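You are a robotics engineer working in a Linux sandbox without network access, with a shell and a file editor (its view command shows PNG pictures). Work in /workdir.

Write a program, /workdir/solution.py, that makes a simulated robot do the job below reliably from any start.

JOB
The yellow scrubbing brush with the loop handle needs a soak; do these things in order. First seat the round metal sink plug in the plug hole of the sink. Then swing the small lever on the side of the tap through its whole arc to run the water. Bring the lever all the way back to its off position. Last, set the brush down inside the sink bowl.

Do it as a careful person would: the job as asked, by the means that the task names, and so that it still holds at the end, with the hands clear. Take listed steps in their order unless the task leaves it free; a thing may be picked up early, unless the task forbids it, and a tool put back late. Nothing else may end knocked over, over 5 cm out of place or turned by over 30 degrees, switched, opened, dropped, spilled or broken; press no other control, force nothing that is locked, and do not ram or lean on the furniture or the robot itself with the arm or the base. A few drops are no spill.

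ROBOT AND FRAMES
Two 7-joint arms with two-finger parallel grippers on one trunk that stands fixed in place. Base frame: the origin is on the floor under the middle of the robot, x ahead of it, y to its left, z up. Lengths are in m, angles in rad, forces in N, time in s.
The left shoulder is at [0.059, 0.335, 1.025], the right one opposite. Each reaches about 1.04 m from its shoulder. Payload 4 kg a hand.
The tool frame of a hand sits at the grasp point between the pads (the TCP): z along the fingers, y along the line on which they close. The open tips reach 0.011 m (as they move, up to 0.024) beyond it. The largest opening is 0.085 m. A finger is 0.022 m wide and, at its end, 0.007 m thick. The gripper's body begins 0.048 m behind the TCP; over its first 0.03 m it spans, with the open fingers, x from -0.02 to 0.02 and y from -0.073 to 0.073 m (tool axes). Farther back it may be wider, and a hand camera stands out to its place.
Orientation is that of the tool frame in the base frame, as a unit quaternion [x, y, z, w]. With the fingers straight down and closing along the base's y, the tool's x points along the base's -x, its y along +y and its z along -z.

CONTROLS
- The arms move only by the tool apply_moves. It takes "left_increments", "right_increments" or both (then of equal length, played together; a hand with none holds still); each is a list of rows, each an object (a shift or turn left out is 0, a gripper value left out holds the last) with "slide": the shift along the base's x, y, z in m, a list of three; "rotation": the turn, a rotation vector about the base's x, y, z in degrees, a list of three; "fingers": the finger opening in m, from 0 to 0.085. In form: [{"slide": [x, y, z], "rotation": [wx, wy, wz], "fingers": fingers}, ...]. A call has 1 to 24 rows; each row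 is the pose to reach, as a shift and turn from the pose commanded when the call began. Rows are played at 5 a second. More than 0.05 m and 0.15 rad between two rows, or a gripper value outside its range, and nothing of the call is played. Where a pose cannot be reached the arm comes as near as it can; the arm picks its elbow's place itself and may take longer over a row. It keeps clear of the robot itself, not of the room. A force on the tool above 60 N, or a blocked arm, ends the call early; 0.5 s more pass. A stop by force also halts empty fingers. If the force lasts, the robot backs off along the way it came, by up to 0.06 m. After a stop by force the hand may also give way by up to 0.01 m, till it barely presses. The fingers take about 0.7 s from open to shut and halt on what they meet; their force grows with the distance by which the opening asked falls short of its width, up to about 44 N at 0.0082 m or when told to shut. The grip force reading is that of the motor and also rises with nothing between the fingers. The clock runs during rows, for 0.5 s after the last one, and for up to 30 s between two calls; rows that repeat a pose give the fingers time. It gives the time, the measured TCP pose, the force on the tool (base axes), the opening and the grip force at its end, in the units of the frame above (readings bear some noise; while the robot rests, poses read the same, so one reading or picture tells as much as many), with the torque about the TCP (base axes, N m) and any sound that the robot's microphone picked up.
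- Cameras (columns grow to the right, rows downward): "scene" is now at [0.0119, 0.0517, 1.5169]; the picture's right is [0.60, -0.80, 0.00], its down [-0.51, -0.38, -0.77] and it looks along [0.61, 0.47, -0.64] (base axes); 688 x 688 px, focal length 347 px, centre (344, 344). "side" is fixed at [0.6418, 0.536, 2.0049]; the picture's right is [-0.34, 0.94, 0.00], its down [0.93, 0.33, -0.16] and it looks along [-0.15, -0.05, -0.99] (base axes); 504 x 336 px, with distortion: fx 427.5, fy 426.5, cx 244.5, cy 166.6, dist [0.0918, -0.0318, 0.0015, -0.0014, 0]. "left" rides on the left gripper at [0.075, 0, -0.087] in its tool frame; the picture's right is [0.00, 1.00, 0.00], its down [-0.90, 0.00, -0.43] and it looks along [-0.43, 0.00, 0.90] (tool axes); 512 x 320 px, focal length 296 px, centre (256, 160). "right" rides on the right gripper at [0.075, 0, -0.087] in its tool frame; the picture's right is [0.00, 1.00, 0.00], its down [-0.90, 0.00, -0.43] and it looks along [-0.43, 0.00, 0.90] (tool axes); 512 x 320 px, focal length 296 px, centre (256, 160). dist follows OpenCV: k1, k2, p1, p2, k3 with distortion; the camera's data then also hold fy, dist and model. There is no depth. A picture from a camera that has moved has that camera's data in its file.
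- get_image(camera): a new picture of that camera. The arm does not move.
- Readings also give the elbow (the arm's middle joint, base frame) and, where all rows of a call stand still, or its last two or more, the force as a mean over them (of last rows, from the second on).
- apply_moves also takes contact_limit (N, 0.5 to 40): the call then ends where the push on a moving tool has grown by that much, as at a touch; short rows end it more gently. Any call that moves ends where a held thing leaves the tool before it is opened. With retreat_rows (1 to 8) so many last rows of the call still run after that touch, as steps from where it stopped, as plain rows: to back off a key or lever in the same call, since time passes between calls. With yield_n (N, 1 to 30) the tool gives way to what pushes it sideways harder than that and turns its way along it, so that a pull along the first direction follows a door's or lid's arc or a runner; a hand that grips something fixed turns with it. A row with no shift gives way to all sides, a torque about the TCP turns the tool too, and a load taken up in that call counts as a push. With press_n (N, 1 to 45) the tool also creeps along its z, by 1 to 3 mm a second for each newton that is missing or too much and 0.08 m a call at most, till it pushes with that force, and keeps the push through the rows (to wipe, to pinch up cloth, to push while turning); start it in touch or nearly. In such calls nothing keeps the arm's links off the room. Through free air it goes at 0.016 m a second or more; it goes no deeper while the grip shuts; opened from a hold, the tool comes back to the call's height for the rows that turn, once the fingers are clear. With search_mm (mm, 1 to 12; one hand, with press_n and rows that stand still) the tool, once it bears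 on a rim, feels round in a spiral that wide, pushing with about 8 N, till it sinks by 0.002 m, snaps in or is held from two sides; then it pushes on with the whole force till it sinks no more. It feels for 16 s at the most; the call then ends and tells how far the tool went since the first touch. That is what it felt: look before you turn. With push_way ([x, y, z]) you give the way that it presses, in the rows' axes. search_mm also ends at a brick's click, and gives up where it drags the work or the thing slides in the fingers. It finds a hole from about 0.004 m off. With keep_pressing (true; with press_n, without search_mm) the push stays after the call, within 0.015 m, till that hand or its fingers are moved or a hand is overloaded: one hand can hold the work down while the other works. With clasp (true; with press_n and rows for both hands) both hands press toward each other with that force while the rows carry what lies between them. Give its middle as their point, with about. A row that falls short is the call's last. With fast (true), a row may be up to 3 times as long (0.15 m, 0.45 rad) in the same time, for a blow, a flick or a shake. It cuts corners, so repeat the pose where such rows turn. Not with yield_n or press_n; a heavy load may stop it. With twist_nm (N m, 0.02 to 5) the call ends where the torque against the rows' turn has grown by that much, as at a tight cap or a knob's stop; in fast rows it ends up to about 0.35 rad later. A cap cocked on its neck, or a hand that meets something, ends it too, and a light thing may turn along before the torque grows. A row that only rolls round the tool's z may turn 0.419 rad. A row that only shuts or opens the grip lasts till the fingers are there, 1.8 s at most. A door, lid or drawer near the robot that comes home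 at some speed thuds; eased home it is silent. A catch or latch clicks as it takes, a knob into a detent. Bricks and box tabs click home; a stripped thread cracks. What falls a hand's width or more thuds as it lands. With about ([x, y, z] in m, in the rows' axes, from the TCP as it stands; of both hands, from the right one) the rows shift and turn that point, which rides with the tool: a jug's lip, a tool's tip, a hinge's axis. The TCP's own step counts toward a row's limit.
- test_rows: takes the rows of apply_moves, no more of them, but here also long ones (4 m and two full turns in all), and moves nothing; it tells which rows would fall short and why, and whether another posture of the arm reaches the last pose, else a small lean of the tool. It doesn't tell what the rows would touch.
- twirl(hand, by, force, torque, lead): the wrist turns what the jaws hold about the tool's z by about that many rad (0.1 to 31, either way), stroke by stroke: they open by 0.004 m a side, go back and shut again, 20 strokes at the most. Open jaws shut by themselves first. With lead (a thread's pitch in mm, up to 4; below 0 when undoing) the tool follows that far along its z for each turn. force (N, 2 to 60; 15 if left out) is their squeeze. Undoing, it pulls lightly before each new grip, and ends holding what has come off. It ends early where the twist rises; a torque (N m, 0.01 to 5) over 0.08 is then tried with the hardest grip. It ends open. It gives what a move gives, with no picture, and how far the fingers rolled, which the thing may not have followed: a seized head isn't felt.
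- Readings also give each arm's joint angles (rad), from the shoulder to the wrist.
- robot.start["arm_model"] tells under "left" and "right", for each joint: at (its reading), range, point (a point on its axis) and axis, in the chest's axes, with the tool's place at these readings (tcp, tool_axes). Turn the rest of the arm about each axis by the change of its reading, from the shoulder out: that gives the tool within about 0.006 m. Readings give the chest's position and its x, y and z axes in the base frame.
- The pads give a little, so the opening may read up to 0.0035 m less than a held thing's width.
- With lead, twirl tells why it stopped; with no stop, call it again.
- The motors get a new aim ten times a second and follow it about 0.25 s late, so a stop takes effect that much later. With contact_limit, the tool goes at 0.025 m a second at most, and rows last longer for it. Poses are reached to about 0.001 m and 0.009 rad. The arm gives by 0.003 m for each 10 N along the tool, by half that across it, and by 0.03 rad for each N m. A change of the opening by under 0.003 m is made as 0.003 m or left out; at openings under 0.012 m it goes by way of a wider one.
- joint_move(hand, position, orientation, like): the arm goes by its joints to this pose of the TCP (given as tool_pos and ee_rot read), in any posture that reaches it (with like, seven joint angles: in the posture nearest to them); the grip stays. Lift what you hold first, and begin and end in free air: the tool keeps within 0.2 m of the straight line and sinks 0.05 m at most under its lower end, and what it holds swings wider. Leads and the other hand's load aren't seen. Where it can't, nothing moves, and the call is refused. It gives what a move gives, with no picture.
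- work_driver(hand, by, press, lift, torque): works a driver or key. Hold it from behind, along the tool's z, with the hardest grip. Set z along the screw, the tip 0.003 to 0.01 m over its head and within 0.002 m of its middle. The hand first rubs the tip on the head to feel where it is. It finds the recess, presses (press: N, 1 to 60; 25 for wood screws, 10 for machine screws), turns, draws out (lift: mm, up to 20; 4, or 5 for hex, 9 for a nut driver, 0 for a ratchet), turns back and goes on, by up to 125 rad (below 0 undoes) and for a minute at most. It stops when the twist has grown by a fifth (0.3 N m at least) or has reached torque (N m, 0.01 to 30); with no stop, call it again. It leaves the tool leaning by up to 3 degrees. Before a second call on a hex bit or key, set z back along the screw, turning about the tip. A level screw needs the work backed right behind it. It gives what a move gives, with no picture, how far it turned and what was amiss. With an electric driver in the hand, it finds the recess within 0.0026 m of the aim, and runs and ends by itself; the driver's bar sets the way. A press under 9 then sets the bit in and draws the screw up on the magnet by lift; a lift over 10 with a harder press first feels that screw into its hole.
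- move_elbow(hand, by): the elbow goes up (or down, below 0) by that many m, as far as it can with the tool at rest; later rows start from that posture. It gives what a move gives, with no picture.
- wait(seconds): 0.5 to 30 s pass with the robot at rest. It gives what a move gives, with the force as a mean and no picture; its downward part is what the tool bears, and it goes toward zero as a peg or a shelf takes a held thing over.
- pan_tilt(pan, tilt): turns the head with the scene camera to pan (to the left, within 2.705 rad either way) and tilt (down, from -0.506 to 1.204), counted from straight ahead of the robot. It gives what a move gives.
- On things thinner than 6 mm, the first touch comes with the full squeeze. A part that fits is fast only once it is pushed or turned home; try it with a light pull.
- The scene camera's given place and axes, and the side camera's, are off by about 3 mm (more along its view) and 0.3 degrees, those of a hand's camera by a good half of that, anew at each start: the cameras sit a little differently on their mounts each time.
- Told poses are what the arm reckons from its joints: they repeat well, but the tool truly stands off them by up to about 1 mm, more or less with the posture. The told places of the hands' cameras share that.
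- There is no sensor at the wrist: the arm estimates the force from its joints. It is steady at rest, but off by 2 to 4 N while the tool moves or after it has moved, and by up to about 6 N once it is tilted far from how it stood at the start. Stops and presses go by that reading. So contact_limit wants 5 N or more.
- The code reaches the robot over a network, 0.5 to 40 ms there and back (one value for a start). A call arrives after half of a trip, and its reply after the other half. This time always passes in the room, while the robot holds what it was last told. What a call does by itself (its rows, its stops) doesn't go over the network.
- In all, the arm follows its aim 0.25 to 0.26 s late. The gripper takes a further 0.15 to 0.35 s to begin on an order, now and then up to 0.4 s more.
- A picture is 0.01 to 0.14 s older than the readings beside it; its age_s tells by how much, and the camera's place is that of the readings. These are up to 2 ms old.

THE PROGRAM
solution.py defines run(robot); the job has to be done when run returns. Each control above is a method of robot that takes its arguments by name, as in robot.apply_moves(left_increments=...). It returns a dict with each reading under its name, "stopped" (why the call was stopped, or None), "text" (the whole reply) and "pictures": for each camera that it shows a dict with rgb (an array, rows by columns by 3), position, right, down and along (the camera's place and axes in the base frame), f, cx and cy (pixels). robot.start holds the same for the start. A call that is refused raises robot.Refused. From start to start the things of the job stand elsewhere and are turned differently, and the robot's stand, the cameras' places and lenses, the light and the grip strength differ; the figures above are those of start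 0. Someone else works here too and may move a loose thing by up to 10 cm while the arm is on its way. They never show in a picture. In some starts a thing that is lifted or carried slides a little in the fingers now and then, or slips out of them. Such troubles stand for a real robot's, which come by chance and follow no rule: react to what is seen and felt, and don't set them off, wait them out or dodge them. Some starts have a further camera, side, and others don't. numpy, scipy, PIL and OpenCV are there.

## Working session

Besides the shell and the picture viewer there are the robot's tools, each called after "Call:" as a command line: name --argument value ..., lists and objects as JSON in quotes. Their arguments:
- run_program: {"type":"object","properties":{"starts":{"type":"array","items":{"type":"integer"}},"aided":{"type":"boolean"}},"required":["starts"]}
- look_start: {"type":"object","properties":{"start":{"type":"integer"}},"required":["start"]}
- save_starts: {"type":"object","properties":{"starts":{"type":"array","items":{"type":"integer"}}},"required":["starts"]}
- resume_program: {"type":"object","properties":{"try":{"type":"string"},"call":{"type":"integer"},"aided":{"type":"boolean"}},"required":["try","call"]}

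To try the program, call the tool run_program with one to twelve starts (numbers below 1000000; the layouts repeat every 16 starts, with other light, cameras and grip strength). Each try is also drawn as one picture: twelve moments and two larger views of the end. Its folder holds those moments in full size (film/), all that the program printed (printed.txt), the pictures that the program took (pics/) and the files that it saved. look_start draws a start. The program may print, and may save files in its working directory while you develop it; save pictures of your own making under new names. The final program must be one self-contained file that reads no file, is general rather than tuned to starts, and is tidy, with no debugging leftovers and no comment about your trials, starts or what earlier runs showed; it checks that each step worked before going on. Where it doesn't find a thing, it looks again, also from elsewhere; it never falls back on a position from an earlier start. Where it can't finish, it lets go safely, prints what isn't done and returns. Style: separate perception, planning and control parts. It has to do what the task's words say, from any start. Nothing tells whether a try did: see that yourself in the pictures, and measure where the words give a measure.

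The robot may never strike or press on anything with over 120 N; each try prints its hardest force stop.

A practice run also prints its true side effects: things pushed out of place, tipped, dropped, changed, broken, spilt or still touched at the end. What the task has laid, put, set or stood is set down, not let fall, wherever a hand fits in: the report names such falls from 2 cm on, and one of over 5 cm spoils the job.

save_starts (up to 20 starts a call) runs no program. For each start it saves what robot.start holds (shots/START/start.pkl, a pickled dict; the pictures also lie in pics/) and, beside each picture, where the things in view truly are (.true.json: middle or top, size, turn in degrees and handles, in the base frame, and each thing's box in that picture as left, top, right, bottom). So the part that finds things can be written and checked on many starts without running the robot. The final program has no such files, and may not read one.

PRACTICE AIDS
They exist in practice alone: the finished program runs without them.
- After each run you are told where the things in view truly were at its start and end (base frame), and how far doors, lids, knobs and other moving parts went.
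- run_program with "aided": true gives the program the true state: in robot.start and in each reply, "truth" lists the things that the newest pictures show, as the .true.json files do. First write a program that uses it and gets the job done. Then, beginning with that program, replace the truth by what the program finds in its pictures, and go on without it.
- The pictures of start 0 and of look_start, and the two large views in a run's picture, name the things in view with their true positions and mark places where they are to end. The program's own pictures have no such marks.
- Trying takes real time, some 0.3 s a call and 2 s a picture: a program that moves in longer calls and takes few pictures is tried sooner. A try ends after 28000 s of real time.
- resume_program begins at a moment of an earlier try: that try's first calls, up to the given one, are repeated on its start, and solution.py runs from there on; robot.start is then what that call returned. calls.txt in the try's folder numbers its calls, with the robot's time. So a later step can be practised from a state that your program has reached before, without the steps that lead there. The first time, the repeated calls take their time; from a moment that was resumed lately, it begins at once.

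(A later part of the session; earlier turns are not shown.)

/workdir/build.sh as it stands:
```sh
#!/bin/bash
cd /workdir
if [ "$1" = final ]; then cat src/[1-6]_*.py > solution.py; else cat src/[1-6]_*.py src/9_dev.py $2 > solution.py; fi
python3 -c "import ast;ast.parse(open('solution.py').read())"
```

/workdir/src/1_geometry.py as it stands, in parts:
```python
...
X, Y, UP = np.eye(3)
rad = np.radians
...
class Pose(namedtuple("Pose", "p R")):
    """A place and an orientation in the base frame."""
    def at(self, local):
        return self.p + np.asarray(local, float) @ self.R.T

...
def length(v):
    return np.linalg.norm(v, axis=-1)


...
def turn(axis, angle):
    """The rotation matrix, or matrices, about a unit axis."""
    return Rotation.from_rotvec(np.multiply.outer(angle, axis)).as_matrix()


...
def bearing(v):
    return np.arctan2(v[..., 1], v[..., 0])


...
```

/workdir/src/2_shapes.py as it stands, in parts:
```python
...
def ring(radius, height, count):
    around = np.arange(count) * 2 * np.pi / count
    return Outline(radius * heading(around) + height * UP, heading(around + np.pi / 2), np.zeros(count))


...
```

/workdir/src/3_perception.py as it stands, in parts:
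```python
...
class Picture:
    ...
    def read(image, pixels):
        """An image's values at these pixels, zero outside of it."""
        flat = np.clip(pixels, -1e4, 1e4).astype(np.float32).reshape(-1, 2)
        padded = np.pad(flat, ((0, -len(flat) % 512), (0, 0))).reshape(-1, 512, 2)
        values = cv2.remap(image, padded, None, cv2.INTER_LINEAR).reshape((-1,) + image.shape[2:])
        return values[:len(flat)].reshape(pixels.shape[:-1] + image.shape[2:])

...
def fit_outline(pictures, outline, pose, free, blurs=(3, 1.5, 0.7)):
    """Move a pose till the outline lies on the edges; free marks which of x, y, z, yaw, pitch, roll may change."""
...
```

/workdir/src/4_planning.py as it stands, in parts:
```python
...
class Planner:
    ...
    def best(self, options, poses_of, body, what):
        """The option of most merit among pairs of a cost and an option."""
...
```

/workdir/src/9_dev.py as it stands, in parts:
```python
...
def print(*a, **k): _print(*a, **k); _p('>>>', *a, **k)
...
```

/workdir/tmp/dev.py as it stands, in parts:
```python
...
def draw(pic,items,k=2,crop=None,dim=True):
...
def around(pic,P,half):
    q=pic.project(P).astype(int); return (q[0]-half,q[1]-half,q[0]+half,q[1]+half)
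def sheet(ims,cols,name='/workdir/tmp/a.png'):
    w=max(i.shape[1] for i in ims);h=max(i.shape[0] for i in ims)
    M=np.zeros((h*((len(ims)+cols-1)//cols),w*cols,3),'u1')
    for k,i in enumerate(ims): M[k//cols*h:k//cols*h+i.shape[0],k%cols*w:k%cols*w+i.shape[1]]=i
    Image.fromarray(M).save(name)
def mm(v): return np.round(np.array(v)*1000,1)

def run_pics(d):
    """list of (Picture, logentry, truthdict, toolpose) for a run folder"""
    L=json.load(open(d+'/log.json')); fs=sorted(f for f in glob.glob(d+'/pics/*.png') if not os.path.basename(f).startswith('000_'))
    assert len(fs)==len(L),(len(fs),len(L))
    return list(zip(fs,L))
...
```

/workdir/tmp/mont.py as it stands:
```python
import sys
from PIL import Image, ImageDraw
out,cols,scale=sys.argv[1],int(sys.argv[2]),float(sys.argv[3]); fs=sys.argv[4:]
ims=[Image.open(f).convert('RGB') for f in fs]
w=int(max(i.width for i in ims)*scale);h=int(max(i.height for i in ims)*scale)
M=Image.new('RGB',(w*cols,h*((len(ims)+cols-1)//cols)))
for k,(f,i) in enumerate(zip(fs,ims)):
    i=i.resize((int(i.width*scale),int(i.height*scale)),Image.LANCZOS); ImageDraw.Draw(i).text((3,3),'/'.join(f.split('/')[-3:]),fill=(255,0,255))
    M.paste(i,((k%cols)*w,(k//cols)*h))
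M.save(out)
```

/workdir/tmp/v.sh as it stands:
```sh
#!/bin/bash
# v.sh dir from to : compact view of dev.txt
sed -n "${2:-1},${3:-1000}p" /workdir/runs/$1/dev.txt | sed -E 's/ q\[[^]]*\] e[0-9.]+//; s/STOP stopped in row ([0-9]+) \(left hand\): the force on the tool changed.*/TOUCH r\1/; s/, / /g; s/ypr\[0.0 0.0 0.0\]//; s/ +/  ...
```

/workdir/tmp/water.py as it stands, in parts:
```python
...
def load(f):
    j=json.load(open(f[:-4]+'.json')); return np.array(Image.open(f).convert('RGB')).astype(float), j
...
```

```bash
cd /workdir && ./build.sh final && d=$(ls -d runs/*_start218 | tail -1 | cut -d/ -f2 | cut -d_ -f1) && for s in 229 218 216 226; do echo "== $d $s"; tmp/v.sh ${d}_start$s 1 1000 200 | grep -v "pic " | sed 's/<put_plug//; s/<seat_plug//; s/<press_plug_home//' | sed -n '/TOUCH/,$p' | tail -16; python3 -c "
import json;L=json.load(open('runs/${d}_start$s/log.json'));print([ (t['centre'],t['tilt'],t['foot_top_z']) for t in L[-1]['truth'] if t['name']=='plug'])"; done
```

```text
== 030 229
 [37] t49.3 feel [0.3968 0.7665 0.777] F[-0.2 -0.9 0.7] op0.0202 TOUCH r13
 [38] t51.5 nudge<press_down [0.3967 0.7664 0.7763] F[-4.2 -5.2 22.5] op0.0202 
 [39] t53.2 nudge<press_down [0.3976 0.767 0.7729] F[-6.6 -7.5 34.2] op0.0194 
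 [40] t54.3 nudge<press_down [0.3976 0.7669 0.7728] F[-8.5 -9.7 42.7] op0.0194 
 [41] t56.0 nudge<press_down [0.3977 0.767 0.7729] F[-0.6 2.0 -0.5] op0.0194 
 [42] t56.9 nudge<resists_pull [0.3975 0.7659 0.7739] F[-1.1 -0.1 -5.6] op0.0194 
 [43] t57.8 nudge<resists_pull [0.3976 0.7659 0.7742] F[-2.0 -1.6 0.5] op0.0194 
 [44] t60.0 nudge<press_down [0.3981 0.7665 0.773] F[-6.5 -6.2 22.6] op0.0194 
 [45] t61.7 nudge<press_down [0.3981 0.7664 0.7729] F[-10.6 -11.3 40.7] op0.0194 
 [46] t63.4 nudge<press_down [0.3981 0.7664 0.773] F[-2.0 2.3 -1.1] op0.0194 
 [47] t64.5 release [0.3981 0.7655 0.773] F[-1.1 -0.4 -0.2] op0.0446 
 [48] t66.0 put_plug [0.3834 0.7604 0.8313] F[-1.1 -1.5 -0.9] op0.0446 
 = find_drain [0.3987 0.7673 0.7392] ypr[-44.9 0.0 0.0] m=0.54 ERR [0.7 1.3 -0.8] yaw -45.0 tilt None (0.1s)
>>> The plug is pressed in 0.9 mm off centre and holds under a light pull.
[([0.399, 0.766, 0.753], 0, [0.74, 0.767])]
== 030 218
[([0.616, 0.4, 0.927], 139, [0.885, 0.969])]
== 030 216
 [31] t46.1 feel [0.3875 0.7661 0.7826] F[-2.7 -0.5 0.9] op0.0199 TOUCH r13
 [32] t48.3 nudge<press_down [0.388 0.7665 0.7809] F[-7.6 -4.9 20.6] op0.0199 
 [33] t50.2 nudge<press_down [0.3895 0.7668 0.7732] F[-5.7 -5.2 29.1] op0.0199 
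 [34] t51.7 nudge<press_down [0.3895 0.7668 0.773] F[-8.9 -8.7 42.6] op0.0199 
 [35] t53.4 nudge<press_down [0.3897 0.7669 0.7731] F[-3.8 1.1 2.3] op0.0199 
 [36] t54.3 nudge<resists_pull [0.3898 0.7665 0.7734] F[-1.8 2.2 -5.1] op0.0199 
 [37] t55.2 nudge<resists_pull [0.3898 0.7665 0.7734] F[-3.2 -0.1 1.1] op0.0199 
 [38] t57.3 nudge<press_down [0.3897 0.7667 0.7731] F[-8.3 -6.9 25.8] op0.0199 
 [39] t59.0 nudge<press_down [0.3897 0.7667 0.7729] F[-12.1 -11.3 42.3] op0.0199 
 [40] t60.5 nudge<press_down [0.3898 0.7667 0.773] F[-3.7 1.1 1.5] op0.0199 
 [41] t61.9 release [0.39 0.7664 0.7733] F[-1.5 -0.4 0.7] op0.0455 
 [42] t63.0 put_plug [0.3755 0.7622 0.8317] F[-0.9 -1.1 0.7] op0.0455 
 = find_drain [0.3921 0.7663 0.7438] ypr[-44.8 0.0 0.0] m=0.47 ERR [-5.9 0.3 3.8] yaw -45.0 tilt None (0.1s)
>>> The plug is pressed in 1.4 mm off centre and holds under a light pull.
[([0.397, 0.767, 0.754], 0, [0.74, 0.767])]
== 030 226
 [31] t44.4 feel [0.3949 0.7652 0.7788] F[0.2 0.5 -1.7] op0.0199 TOUCH r13
 [32] t46.5 nudge<press_down [0.3951 0.7653 0.7776] F[-3.4 -4.3 19.6] op0.0199 
 [33] t48.4 nudge<press_down [0.3958 0.7656 0.7731] F[-4.9 -7.2 31.9] op0.0199 
 [34] t49.5 nudge<press_down [0.3958 0.7656 0.7731] F[-7.0 -9.6 40.2] op0.0199 
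 [35] t51.3 nudge<press_down [0.396 0.7657 0.7731] F[-1.7 1.7 -0.3] op0.0199 
 [36] t52.2 nudge<resists_pull [0.3961 0.7654 0.7734] F[-0.8 3.2 -5.4] op0.0199 
 [37] t53.1 nudge<resists_pull [0.3961 0.7654 0.7734] F[-1.0 0.9 -1.4] op0.0199 
 [38] t55.3 nudge<press_down [0.3961 0.7654 0.7731] F[-6.4 -6.2 22.8] op0.0199 
 [39] t57.0 nudge<press_down [0.3961 0.7655 0.7731] F[-10.5 -11.3 39.6] op0.0199 
 [40] t58.5 nudge<press_down [0.3963 0.7655 0.7732] F[-2.6 2.1 -0.9] op0.0199 
 [41] t59.6 release [0.3968 0.7647 0.7731] F[-1.7 0.1 -1.9] op0.0456 
 [42] t60.8 put_plug [0.3812 0.7601 0.8307] F[1.4 -1.5 -0.8] op0.0456 
 = find_drain [0.3963 0.766 0.7408] ypr[-45.0 0.0 0.0] m=0.48 ERR [-1.7 -0.0 0.8] yaw -45.0 tilt None (0.1s)
>>> The plug is pressed in 1.2 mm off centre and holds under a light pull.
[([0.399, 0.766, 0.754], 0, [0.74, 0.767])]
```

```bash
cd /workdir; tmp/v.sh 030_start218 1 1000 210 | grep -v find_drain | sed 's/<seat_plug//' | sed -n '18,150p'; ls runs/030_start218/pics | grep png | tr '\n' ' '
```

```text
 find_plugs others [0.37 0.37 0.37 0.36] = find_plugs [0.5595 0.4045 0.9114] m=0.77 ERR [-0.5 -1.5 1.9] yaw -111.0 tilt 0 (0.3s)
 [17] t24.9 approach<pick_up [0.5443 0.4127 1.0011] F[-2.3 1.2 0.7] op0.0452 
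 [18] t27.6 feel<approach<pick_up [0.5566 0.4058 0.9478] F[-1.4 1.4 1.6] op0.0452 
 [20] pic 6 left still_there<approach<pick_up
 [21] t30.0 grip<pick_up [0.5566 0.4058 0.9478] F[-1.0 1.4 1.3] op0.0208 
 [22] t31.3 pick_up [0.5561 0.4061 0.9979] F[-1.3 2.1 0.5] op0.0208 
 [23] t33.0 travel<go<carry [0.4768 0.4737 0.9977] F[-2.2 3.3 -0.9] op0.0 STOP stopped in row 7 (left hand): the held thing left the tool; the commanded pose is now the measured one 
>>> Trying the plug again; over the worktop it slipped out of the fingers.
 [24] t34.0 seat_plug [0.4689 0.4762 1.0268] F[-0.7 1.6 0.8] op0.0 
 [25] t35.2 travel<go<search [0.4075 0.4928 1.1322] F[-1.0 0.4 -0.8] op0.0852 
 [27] pic 7 left search<pick_up
 find_plugs others [0.31 0.22 0.22 0.19] = find_plugs [0.6168 0.3983 0.9114] m=0.31 ERR [0.8 -1.7 -2.1] yaw -84.0 tilt 139 (0.4s)
 [28] t38.2 travel<go<search [0.5082 0.4612 1.1058] F[-1.9 1.6 0.2] op0.0852 
 [30] pic 8 left search<pick_up
 find_plugs others [0.32 0.31 0.31 0.31] = find_plugs [0.9404 0.2747 0.9114] m=0.32 ERR [324.4 -125.3 -2.1] yaw -84.0 tilt 139 (0.3s)
 [31] t42.8 travel<go<step_aside [0.1051 0.6772 1.225] F[-2.0 1.9 0.2] op0.0852 
 [33] pic 9 scene likely_places<search<pick_up
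 find_plugs others [0.33 0.32 0.28 0.28] = find_plugs [0.612 0.393 0.9114] m=0.37 ERR [-4.0 -7.0 -2.1] yaw -84.0 tilt 139 (0.7s)
 [34] t47.8 travel<go<search [0.5034 0.4559 1.1061] F[-2.4 1.1 1.6] op0.0852 
 [36] pic 10 left search<pick_up
 find_plugs others [0.35 0.34 0.31 0.31] = find_plugs [0.9023 0.2355 0.9114] m=0.35 ERR [286.3 -164.5 -2.1] yaw -84.0 tilt 139 (0.3s)
 [37] t51.0 travel<go<search [0.7537 0.3209 1.0662] F[-1.4 1.3 -0.6] op0.0852 
 [39] pic 11 left search<pick_up
 find_plugs others [0.32 0.32 0.29 0.28] = find_plugs [1.0194 0.0556 0.9114] m=0.33 ERR [403.4 -344.4 -2.1] yaw -84.0 tilt 139 (0.4s)
 [40] t54.6 travel<go<search [0.7885 0.5601 1.0169] F[-2.4 2.1 -1.9] op0.0852 
 [42] pic 12 left search<pick_up
 find_plugs others [0.56 0.56 0.56 0.56] = find_plugs [1.1532 0.1816 0.9114] m=0.56 ERR [537.2 -218.4 -2.1] yaw -84.0 tilt 139 (0.3s)
>>> Trying the plug again; over the worktop the hand cannot reach the plug.
 [43] t57.2 seat_plug [0.7673 0.5606 1.0384] F[-1.8 2.6 -2.4] op0.0852 
 [44] t59.3 travel<go<search [0.6172 0.5611 1.0663] F[-1.7 1.0 0.2] op0.0852 
 [46] pic 13 left search<pick_up
 find_plugs others [0.4 0.4 0.39 0.39] = find_plugs [0.8916 0.2292 0.9114] m=0.42 ERR [275.6 -170.8 -2.1] yaw -84.0 tilt 139 (0.2s)
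 [47] t63.3 travel<go<search [0.7428 0.3161 1.0671] F[-0.4 0.6 -0.2] op0.0852 
 [49] pic 14 left search<pick_up
 find_plugs others [0.32 0.3 0.29 0.13] = find_plugs [1.0683 0.0128 0.9114] m=0.32 ERR [452.3 -387.2 -2.1] yaw -84.0 tilt 139 (0.4s)
 [50] t69.3 travel<go<step_aside [0.1068 0.6781 1.2244] F[-1.1 2.3 -0.3] op0.0852 
 [52] pic 15 scene likely_places<search<pick_up
 find_plugs others [0.32 0.32 0.29 0.28] = find_plugs [0.612 0.393 0.9114] m=0.37 ERR [-4.0 -7.0 -2.1] yaw -84.0 tilt 139 (0.7s)
 [53] t75.1 travel<go<search [0.5024 0.4572 1.1061] F[-2.2 2.0 1.9] op0.0852 
 [55] pic 16 left search<pick_up
 find_plugs others [0.35 0.34 0.32 0.31] = find_plugs [0.7992 0.021 0.9114] m=0.35 ERR [183.2 -379.0 -2.1] yaw -84.0 tilt 139 (0.3s)
 [56] t78.6 travel<go<search [0.713 0.1705 1.066] F[-0.9 0.8 0.2] op0.0852 
 [58] pic 17 left search<pick_up
 find_plugs others [0.46 0.46 0.46 0.46] = find_plugs [1.1469 0.103 0.9114] m=0.46 ERR [530.9 -297.0 -2.1] yaw -84.0 tilt 139 (0.4s)
>>> Trying the plug again; over the worktop the hand cannot reach the plug.
 [59] t81.8 seat_plug [0.7062 0.1827 1.0923] F[0.0 0.7 -0.6] op0.0852 
 [60] t83.4 travel<go<search [0.6233 0.2593 1.1054] F[-2.3 0.2 1.0] op0.0852 
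 [62] pic 18 left search<pick_up
 find_plugs others [0.37 0.37 0.37 0.25] = find_plugs [1.1045 0.081 0.9114] m=0.37 ERR [488.5 -319.0 -2.1] yaw -84.0 tilt 139 (0.4s)
 [63] t86.8 travel<go<search [0.8692 0.21 1.0416] F[-7.8 -2.2 2.3] op0.0852 
 [64] t87.5 travel<go<search [0.8722 0.2124 1.0414] F[-7.0 -4.0 3.9] op0.0855 
 [65] t88.2 travel<go<search [0.872 0.2126 1.0411] F[-5.7 -6.6 5.6] op0.0855 
 [67] pic 19 left search<pick_up
 find_plugs others [0.35 0.35 0.33 0.32] = find_plugs [1.0669 0.0308 0.9114] m=0.36 ERR [450.9 -369.2 -2.1] yaw -84.0 tilt 139 (0.3s)
 [68] t94.3 travel<go<step_aside [0.1061 0.6851 1.2196] F[-1.6 1.8 -0.6] op0.0852 
 [70] pic 20 scene likely_places<search<pick_up
 find_plugs others [0.32 0.32 0.3 0.29] = find_plugs [0.6119 0.393 0.9114] m=0.37 ERR [-4.1 -7.0 -2.1] yaw -84.0 tilt 139 (0.8s)
 [71] t100.1 travel<go<search [0.5052 0.4646 1.1009] F[-1.2 -0.2 -0.4] op0.0852 
 [72] t101.5 travel<go<search [0.5032 0.4552 1.1046] F[-0.5 1.2 -0.5] op0.0852 
 [74] pic 21 left search<pick_up
 find_plugs others [0.33 0.33 0.3 0.26] = find_plugs [0.6191 0.397 0.9114] m=0.34 ERR [3.1 -3.0 -2.1] yaw -84.0 tilt 139 (0.3s)
 [75] t103.6 travel<go<search [0.5106 0.4589 1.1051] F[-0.8 0.4 -0.5] op0.0852 
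 [77] pic 22 left search<pick_up
 find_plugs others [0.35 0.33 0.33 0.32] = find_plugs [0.8982 0.2297 0.9114] m=0.35 ERR [282.2 -170.3 -2.1] yaw -84.0 tilt 139 (0.3s)
 [78] t110.0 travel<go<search [0.2773 0.9888 1.0166] F[-3.9 1.9 0.5] op0.0852 
 [80] pic 23 left search<pick_up
 find_plugs others [0.34 0.34 0.34 0.31] = find_plugs [0.4979 0.9397 0.9114] m=0.34 ERR [-118.1 539.7 -2.1] yaw -84.0 tilt 139 (0.2s)
 [81] t113.5 travel<go<search [0.3326 0.895 1.0656] F[-1.7 2.2 -0.6] op0.0852 
 [83] pic 24 left search<pick_up
 find_plugs others [0.35 0.26 0.26 0.25] = find_plugs [0.601 0.7093 0.7414] m=0.35 ERR [-15.0 309.3 -172.1] yaw -84.0 tilt 139 (0.4s)
 [84] t117.3 travel<go<step_aside [0.1049 0.677 1.2244] F[-2.8 1.3 1.6] op0.0852 
 [85] t118.5 likely_places<search<pick_up [0.1061 0.6773 1.2241] F[-2.1 1.6 1.8] op0.0852 
 [87] pic 25 scene likely_places<search<pick_up
 find_plugs others [0.34 0.34 0.27 0.27] = find_plugs [0.6124 0.3919 0.9114] m=0.40 ERR [-3.6 -8.1 -2.1] yaw -84.0 tilt 139 (0.7s)
 [88] t124.2 travel<go<search [0.5037 0.455 1.1048] F[-1.4 1.6 0.3] op0.0852 
 [90] pic 26 left search<pick_up
 find_plugs others [0.32 0.29 0.29 0.28] = find_plugs [0.9216 0.4024 0.9114] m=0.33 ERR [305.6 2.4 -2.1] yaw -84.0 tilt 139 (0.3s)
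 [91] t128.2 travel<go<search [0.7234 0.455 1.0161] F[-1.3 1.1 -1.1] op0.0852 
 [93] pic 27 left search<pick_up
 find_plugs others [0.54 0.54 0.48 0.48] = find_plugs [1.0518 0.093 0.9114] m=0.55 ERR [435.8 -307.0 -2.1] yaw -84.0 tilt 139 (0.3s)
>>> Trying the plug again; over the worktop the hand cannot reach the plug.
 [94] t130.8 seat_plug [0.7021 0.4602 1.0372] F[-0.5 0.1 0.3] op0.0852 
 [95] t133.0 travel<go<search [0.6145 0.5177 1.1056] F[-2.3 1.2 -0.6] op0.0852 
 [97] pic 28 left search<pick_up
 find_plugs others [0.38 0.38 0.38 0.38] = find_plugs [0.9808 0.1971 0.9114] m=0.38 ERR [364.8 -202.9 -2.1] yaw -84.0 tilt 139 (0.3s)
 [98] t136.4 travel<go<search [0.8002 0.3002 1.0314] F[-12.4 6.0 12.7] op0.0836 
 [99] t137.1 travel<go<search [0.8001 0.2997 1.0312] F[-20.9 6.5 28.4] op0.0836 
 [100] t138.3 travel<go<search [0.8004 0.301 1.0321] F[-6.0 3.6 1.1] op0.0852 STOP stopped in row 1 (left hand): the arm was blocked (hand on something outside); the commanded pose is now the measured one TEXT 
>>> Trying the plug again; over the worktop stopped in row 1 (left hand): the arm was blocked (hand on something outside); the commanded pose is now the measured one.
 [101] t139.4 seat_plug [0.783 0.3102 1.0499] F[-0.3 2.0 -0.7] op0.0852 TEXT ['stops so far: 1']
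 [102] t140.1 seat_plug [0.7828 0.312 1.0529] F[-1.3 1.5 -0.6] op0.0852 TEXT ['stops so far: 1']
 [103] t141.8 travel<go<search [0.6793 0.4229 1.0669] F[-0.2 1.3 0.0] op0.0852 TEXT ['stops so far: 1']
 [105] pic 29 left search<pick_up
 find_plugs others [0.45 0.45 0.42 0.42] = find_plugs [1.1925 -0.0006 0.9114] m=0.45 ERR [576.5 -400.6 -2.1] yaw -84.0 tilt 139 (0.3s)
>>> Trying the plug again; over the worktop the hand cannot reach the plug.
 [106] t144.3 seat_plug [0.6689 0.4339 1.0925] F[-1.1 1.2 -1.0] op0.0852 TEXT ['stops so far: 1']
 [107] t145.8 travel<go<search [0.5706 0.4861 1.1058] F[-0.8 2.1 -0.1] op0.0852 TEXT ['stops so far: 1']
 [109] pic 30 left search<pick_up
 find_plugs others [0.32 0.31 0.31 0.3] = find_plugs [0.6162 0.3977 0.9114] m=0.33 ERR [0.2 -2.3 -2.1] yaw -84.0 tilt 139 (0.3s)
 [110] t148.1 travel<go<search [0.5077 0.4608 1.1051] F[-0.8 2.8 1.2] op0.0852 TEXT ['stops so far: 1']
 [112] pic 31 left search<pick_up
 find_plugs others [0.35 0.34 0.34 0.32] = find_plugs [0.9633 0.1759 0.9114] m=0.39 ERR [347.3 -224.1 -2.1] yaw -84.0 tilt 139 (0.3s)
 [113] t153.3 travel<go<step_aside [0.1072 0.6778 1.2251] F[-2.1 1.6 1.3] op0.0852 TEXT ['stops so far: 1']
 [114] t154.5 likely_places<search<pick_up [0.1072 0.6778 1.225] F[-2.1 1.6 1.3] op0.0852 TEXT ['stops so far: 1']
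 [116] pic 32 scene likely_places<search<pick_up
 find_plugs others [0.33 0.28 0.27 0.25] = find_plugs [0.6154 0.3953 0.9114] m=0.37 ERR [-0.6 -4.7 -2.1] yaw -84.0 tilt 139 (0.8s)
 [117] t160.3 travel<go<search [0.5063 0.4595 1.1053] F[-1.8 2.3 -0.4] op0.0852 TEXT ['stops so far: 1']
 [119] pic 33 left search<pick_up
 find_plugs others [0.41 0.41 0.38 0.32] = find_plugs [0.8714 0.2471 0.9114] m=0.41 ERR [255.4 -152.9 -2.1] yaw -84.0 tilt 139 (0.3s)
 [120] t163.4 travel<go<search [0.7234 0.3334 1.0663] F[-1.7 1.2 0.3] op0.0852 TEXT ['stops so far: 1']
 [122] pic 34 left search<pick_up
 find_plugs others [0.45 0.44 0.41 0.35] = find_plugs [1.1102 0.0481 0.9114] m=0.47 ERR [494.2 -351.9 -2.1] yaw -84.0 tilt 139 (0.4s)
>>> Trying the plug again; over the worktop the hand cannot reach the plug.
 [123] t166.7 seat_plug [0.7102 0.3408 1.093] F[-0.9 0.8 -1.0] op0.0852 TEXT ['stops so far: 1']
 [124] t167.9 travel<go<search [0.6141 0.3976 1.1055] F[-2.4 1.8 -0.2] op0.0852 TEXT ['stops so far: 1']
 [126] pic 35 left search<pick_up
 find_plugs others [0.34 0.33 0.32 0.31] = find_plugs [1.0389 0.2162 0.9114] m=0.35 ERR [422.9 -183.8 -2.1] yaw -84.0 tilt 139 (0.4s)
 [127] t171.4 travel<go<search [0.8392 0.3294 1.017] F[-34.3 14.6 7.0] op0.0852 TEXT ['stops so far: 1']
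 [128] t172.3 travel<go<search [0.8538 0.3284 1.0028] F[-35.8 24.3 2.4] op0.0803 TEXT ['stops so far: 1']
 [129] t173.5 travel<go<search [0.8631 0.3464 1.0098] F[-9.4 9.8 2.6] op0.0832 STOP stopped in row 1 (left hand): the arm was blocked (hand on something outside); the commanded pose is now the measured one TEXT
>>> Trying the plug again; over the worktop stopped in row 1 (left hand): the arm was blocked (hand on something outside); the commanded pose is now the measured one.
 [130] t174.6 seat_plug [0.8466 0.3467 1.0298] F[-1.4 2.2 -0.3] op0.0852 TEXT ['stops so far: 2']
 [131] t175.3 seat_plug [0.844 0.3563 1.0319] F[-1.4 1.7 -0.7] op0.0852 TEXT ['stops so far: 2']
 [132] t176.8 travel<go<search [0.7143 0.4317 1.0672] F[-1.4 3.0 0.1] op0.0852 TEXT ['stops so far: 2']
 [134] pic 36 left search<pick_up
 find_plugs others [0.45 0.45 0.45 0.45] = find_plugs [1.2163 0.009 0.9114] m=0.46 ERR [600.3 -391.0 -2.1] yaw -84.0 tilt 139 (0.3s)
>>> Trying the plug again; over the worktop the hand cannot reach the plug.
 [135] t179.3 seat_plug [0.7013 0.4397 1.0927] F[-1.4 0.8 -0.7] op0.0852 TEXT ['stops so far: 2']
 [136] t180.6 travel<go<search [0.605 0.4945 1.107] F[-1.4 1.0 0.2] op0.0852 TEXT ['stops so far: 2']
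 [138] pic 37 left search<pick_up
 find_plugs others [0.33 0.31 0.3 0.12] = find_plugs [0.9728 0.1805 0.9114] m=0.38 ERR [356.8 -219.5 -2.1] yaw -84.0 tilt 139 (0.3s)
 [139] t184.7 travel<go<search [0.7941 0.2844 1.0173] F[-0.5 1.4 0.6] op0.0852 TEXT ['stops so far: 2']
 [141] pic 38 left search<pick_up
000_left.png 000_right.png 000_scene.png 000_side.png 005_scene.png 008_left.png 012_left.png 016_left.png 019_left.png 024_left.png 032_left.png 036_left.png 040_scene.png 043_left.png 047_left.png 050_left.png 055_left.png 059_left.png 063_scene.png 067_left.png 070_left.png 075_left.png 081_left.png 085_scene.png 090_left.png 093_left.png 097_left.png 100_left.png 105_scene.png 108_left.png 112_left.png 116_left.png 125_left.png 130_left.png 133_left.png 138_scene.png 141_left.png 145_left.png 149_left.png 158_left.png 162_left.png 166_left.png 
```

View /workdir/runs/030_start218/film.png

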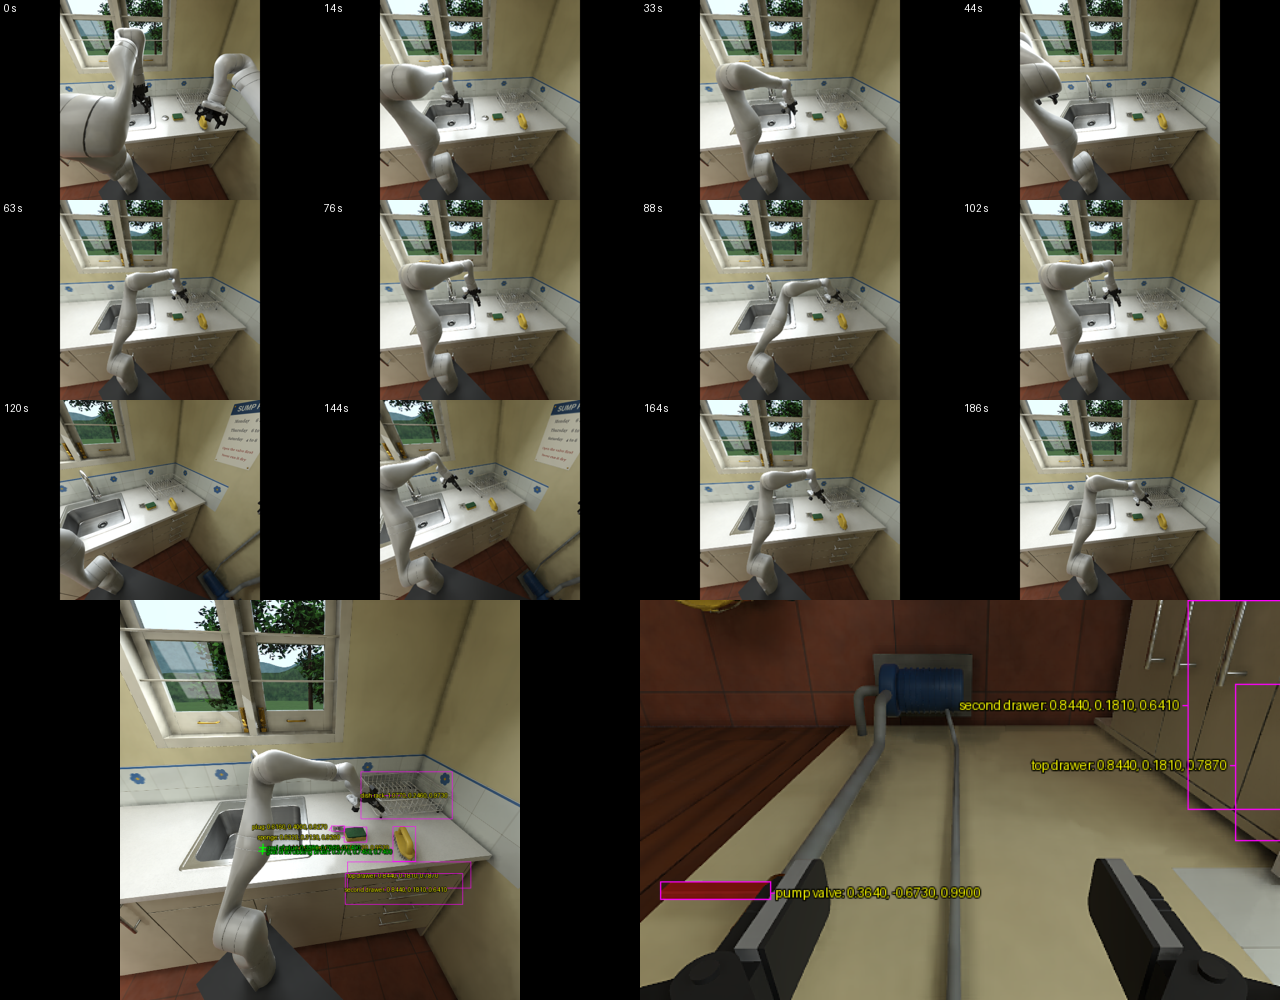

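```bash
cd /workdir && P=runs/030_start218/pics; python3 tmp/mont.py tmp/m.png 2 1.6 $P/032_left.png $P/036_left.png $P/050_left.png $P/112_left.png; cat tmp/dev.py; grep -h -i "tilt [0-9][0-9]" runs/*/dev.txt | grep find_plugs | sed -E 's/.*(tilt [0-9]+).*/\1/' | sort | uniq -c; grep -l "plug again; over the .*slipped\|plug.*slipped" runs/*/printed.txt | wc -l;  grep -c "" /dev/null; grep -h "slipped" runs/*/printed.txt | sort | uniq -c
```

```text
import sys,glob,json,pickle,time,os
import numpy as np
from PIL import Image
_src=''.join(open(f).read() for f in sorted(glob.glob('/workdir/src/[1-6]_*.py')))
exec(compile(_src,'solution','exec'))
def shot(p):
    d=json.load(open(p.replace('.png','.json'))); d['rgb']=np.array(Image.open(p).convert('RGB')); return d
def tool_of(d):
    C=np.column_stack([d['right'],d['down'],d['along']]); M=np.column_stack([[0,1,0],[-.903,0,-.43],[-.43,0,.903]])
    R=Rotation.from_matrix(C@M.T).as_matrix(); return Pose(np.array(d['position'])-R@HAND_CAMERA,R)
def hand_pic(p,opening=.085):
    d=shot(p); return Picture(d,placed(finger_body(opening),tool_of(d)))
def truth(s):
    T={}
    for f in sorted(glob.glob(f'/workdir/shots/{s%16}/pics/*.true.json')):
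        for t in json.load(open(f))['things']: T[t['name']]=t
    return T
def true_sink(s): return Pose(np.array(truth(s)['kitchen sink plug hole']['top']),turn(UP,rad(-45)))
def draw(pic,items,k=2,crop=None,dim=True):
    im=pic.rgb.copy()
    if dim: im[pic.seen==0]=im[pic.seen==0]//2+np.array([0,0,90],'u1')
    x0,y0,x1,y1=crop or (0,0,im.shape[1],im.shape[0])
    im=cv2.warpAffine(im,np.array([[k,0,(-x0+.5)*k-.5],[0,k,(-y0+.5)*k-.5]],float),(int((x1-x0)*k),int((y1-y0)*k)),flags=cv2.INTER_CUBIC)
    for o,pose,col in items:
        P=pose.at(o.points); P=P+o.radii[:,None]*unit(np.cross(o.tangents@pose.R.T,P-pic.camera.p))
        for q in (pic.project(P)-[x0,y0]+.5)*k: cv2.circle(im,(int(q[0]),int(q[1])),1,col,-1)
    return im
def around(pic,P,half):
    q=pic.project(P).astype(int); return (q[0]-half,q[1]-half,q[0]+half,q[1]+half)
def sheet(ims,cols,name='/workdir/tmp/a.png'):
    w=max(i.shape[1] for i in ims);h=max(i.shape[0] for i in ims)
    M=np.zeros((h*((len(ims)+cols-1)//cols),w*cols,3),'u1')
    for k,i in enumerate(ims): M[k//cols*h:k//cols*h+i.shape[0],k%cols*w:k%cols*w+i.shape[1]]=i
    Image.fromarray(M).save(name)
def mm(v): return np.round(np.array(v)*1000,1)

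def run_pics(d):
    """list of (Picture, logentry, truthdict, toolpose) for a run folder"""
    L=json.load(open(d+'/log.json')); fs=sorted(f for f in glob.glob(d+'/pics/*.png') if not os.path.basename(f).startswith('000_'))
    assert len(fs)==len(L),(len(fs),len(L))
    return list(zip(fs,L))
def load(f,l):
    tool=Pose(np.array(l['pos']),Rotation.from_quat(l['rot']).as_matrix())
    T={t['name']:t for t in l.get('truth') or []}
    if l['cam']=='left': body=placed(finger_body(l['opening'])+[0,0,0,.002],tool)
    else:
        rt=Pose(np.array(l['rpos']),Rotation.from_quat(l['rrot']).as_matrix())
        body=np.vstack([placed(hand_body(l['opening']),tool),arm_body(np.array([.059,.335,1.025]),np.array(l['elbow']),tool.backed(.31).p),placed(hand_body(.085),rt),arm_body(np.array([.059,-.335,1.025]),np.array(l['relbow']),rt.backed(.31).p)])
    return Picture(shot(f),body),tool,T
def true_brush(T):
    b=T['scrubbing brush']; R=turn(UP,rad(b['yaw'])); return Pose(np.array(b['centre'])-R@[0,0,.042],R)
def draw_brush(pic,pose,im=None,col=(255,0,0),k=1):
    im=cv2.resize(pic.rgb,None,fx=k,fy=k,interpolation=cv2.INTER_CUBIC) if im is None else im
    for part in YELLOW_PARTS: cv2.polylines(im,[cv2.convexHull(np.int32((pic.project(pose.at(part))+.5)*k))],True,col,1)
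    return im
def gray(a): return np.dstack([np.uint8(np.clip(a,0,1)*255)]*3)
def true_brush(T):
    b=T['scrubbing brush']; c=np.array(b['centre']); best=None
    if b['tilt']<3 or not b.get('handles'):
        R=turn(UP,rad(b['yaw'])); return Pose(c-R@[0,0,.042],R)
    for s in (1,-1):
        R=turn(UP,rad(b['yaw']))@turn(X,s*rad(b['tilt']))
        e=length(c+R@[-.009,0,.033]-b['handles'][0])
        if best is None or e<best[0]: best=(e,Pose(c-R@[0,0,.042],R))
    return best[1]
     32 tilt 139
11
0
      7 The brush slipped out of the fingers; looking for it.
      7 The plug slipped out of the fingers; looking for it.
      4 Trying the brush again: it slipped out of the fingers.
      6 Trying the brush again; over the worktop, it slipped out of the fingers.
      4 Trying the plug again; over the worktop, it slipped out of the fingers.
```

View /workdir/tmp/m.png

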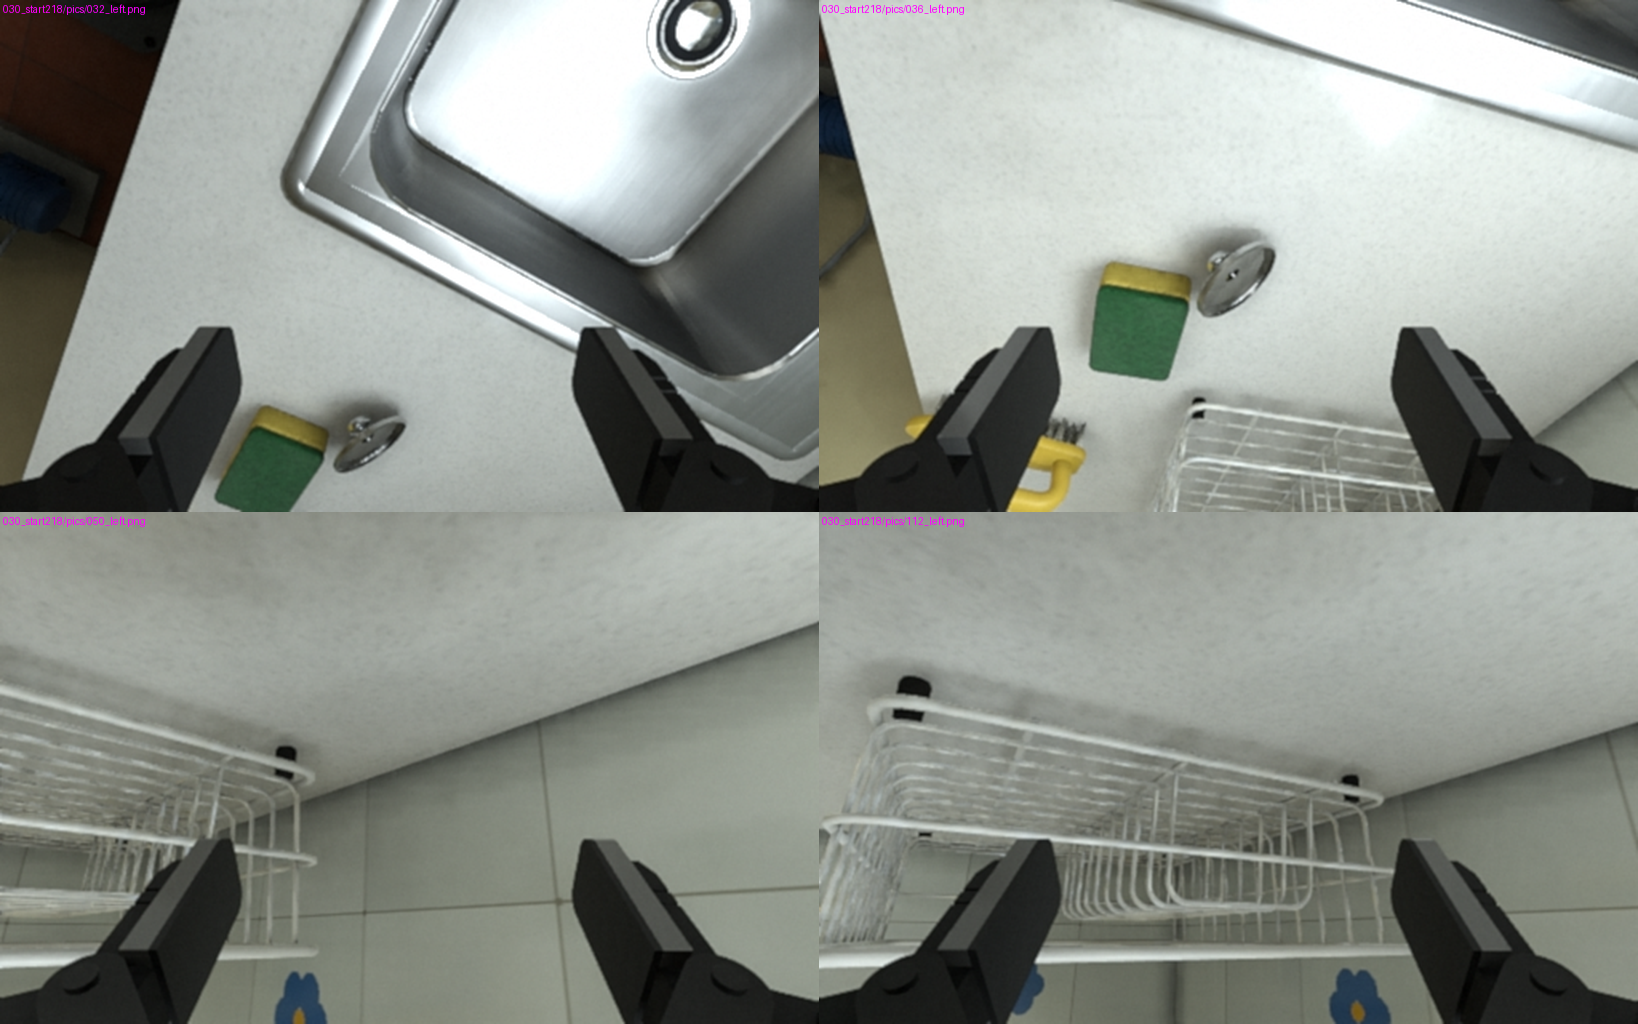

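```bash
cd /workdir
cat > tmp/t30.py <<'EOF'
exec(open('/workdir/tmp/dev.py').read())
L=run_pics('/workdir/runs/030_start218')
ims=[]
for k in (6,7,9,15,20,21,29,30):
    pic,tool,T=load(*L[k]); c=np.array([.616,.400,.927])+[-.0008,-.0016,.002]
    O=ring(.034,0,48); best=None
    for yaw in rad(np.arange(0,360,10)):
        R=turn(UP,yaw)@turn(Y,rad(139)); p=Pose(c-R@[0,0,.0135],R)
        f=fit_outline([pic],O,p,(1,1,0,1,0,0),(1.5,.7))
        if length(f[0].at([0,0,.0135])-c)<.005 and (best is None or f[1]>best[1]): best=f
    p=best[0]; print(k,round(best[1],2),mm(p.at([0,0,.0135])-c),np.degrees(bearing(p.R[:,2])).round(1))
    b=around(pic,c,40); ims+= [draw(pic,[],4,b,False),draw(pic,[(O,p,(255,0,0)),(ring(.028,0,24),p,(0,255,0)),(ring(.01,.022,16),p,(0,120,255))],4,b,False)]
sheet(ims,4)
print(L[7][1]['truth'][0])
EOF
python3 tmp/t30.py
```

```text
6 0.8 [-3.7  0.2  0. ] -133.2
7 0.84 [-2.1  0.1  0. ] -139.3
9 0.88 [-2.4  0.4  0. ] -139.2
15 0.86 [-2.3  0.7  0. ] -139.2
20 0.86 [-2.5  0.3  0. ] -138.9
21 0.86 [-2.5  0.1  0. ] -139.4
29 0.78 [-1.6  0.3  0. ] -139.6
30 0.9 [-2.5  0.5  0. ] -139.4
{'name': 'plug', 'centre': [0.616, 0.4, 0.927], 'size': [0.068, 0.068, 0.027], 'yaw': -84.0, 'tilt': 139, 'foot_top_z': [0.885, 0.969], 'handles': [[0.612, 0.396, 0.92]]}
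```

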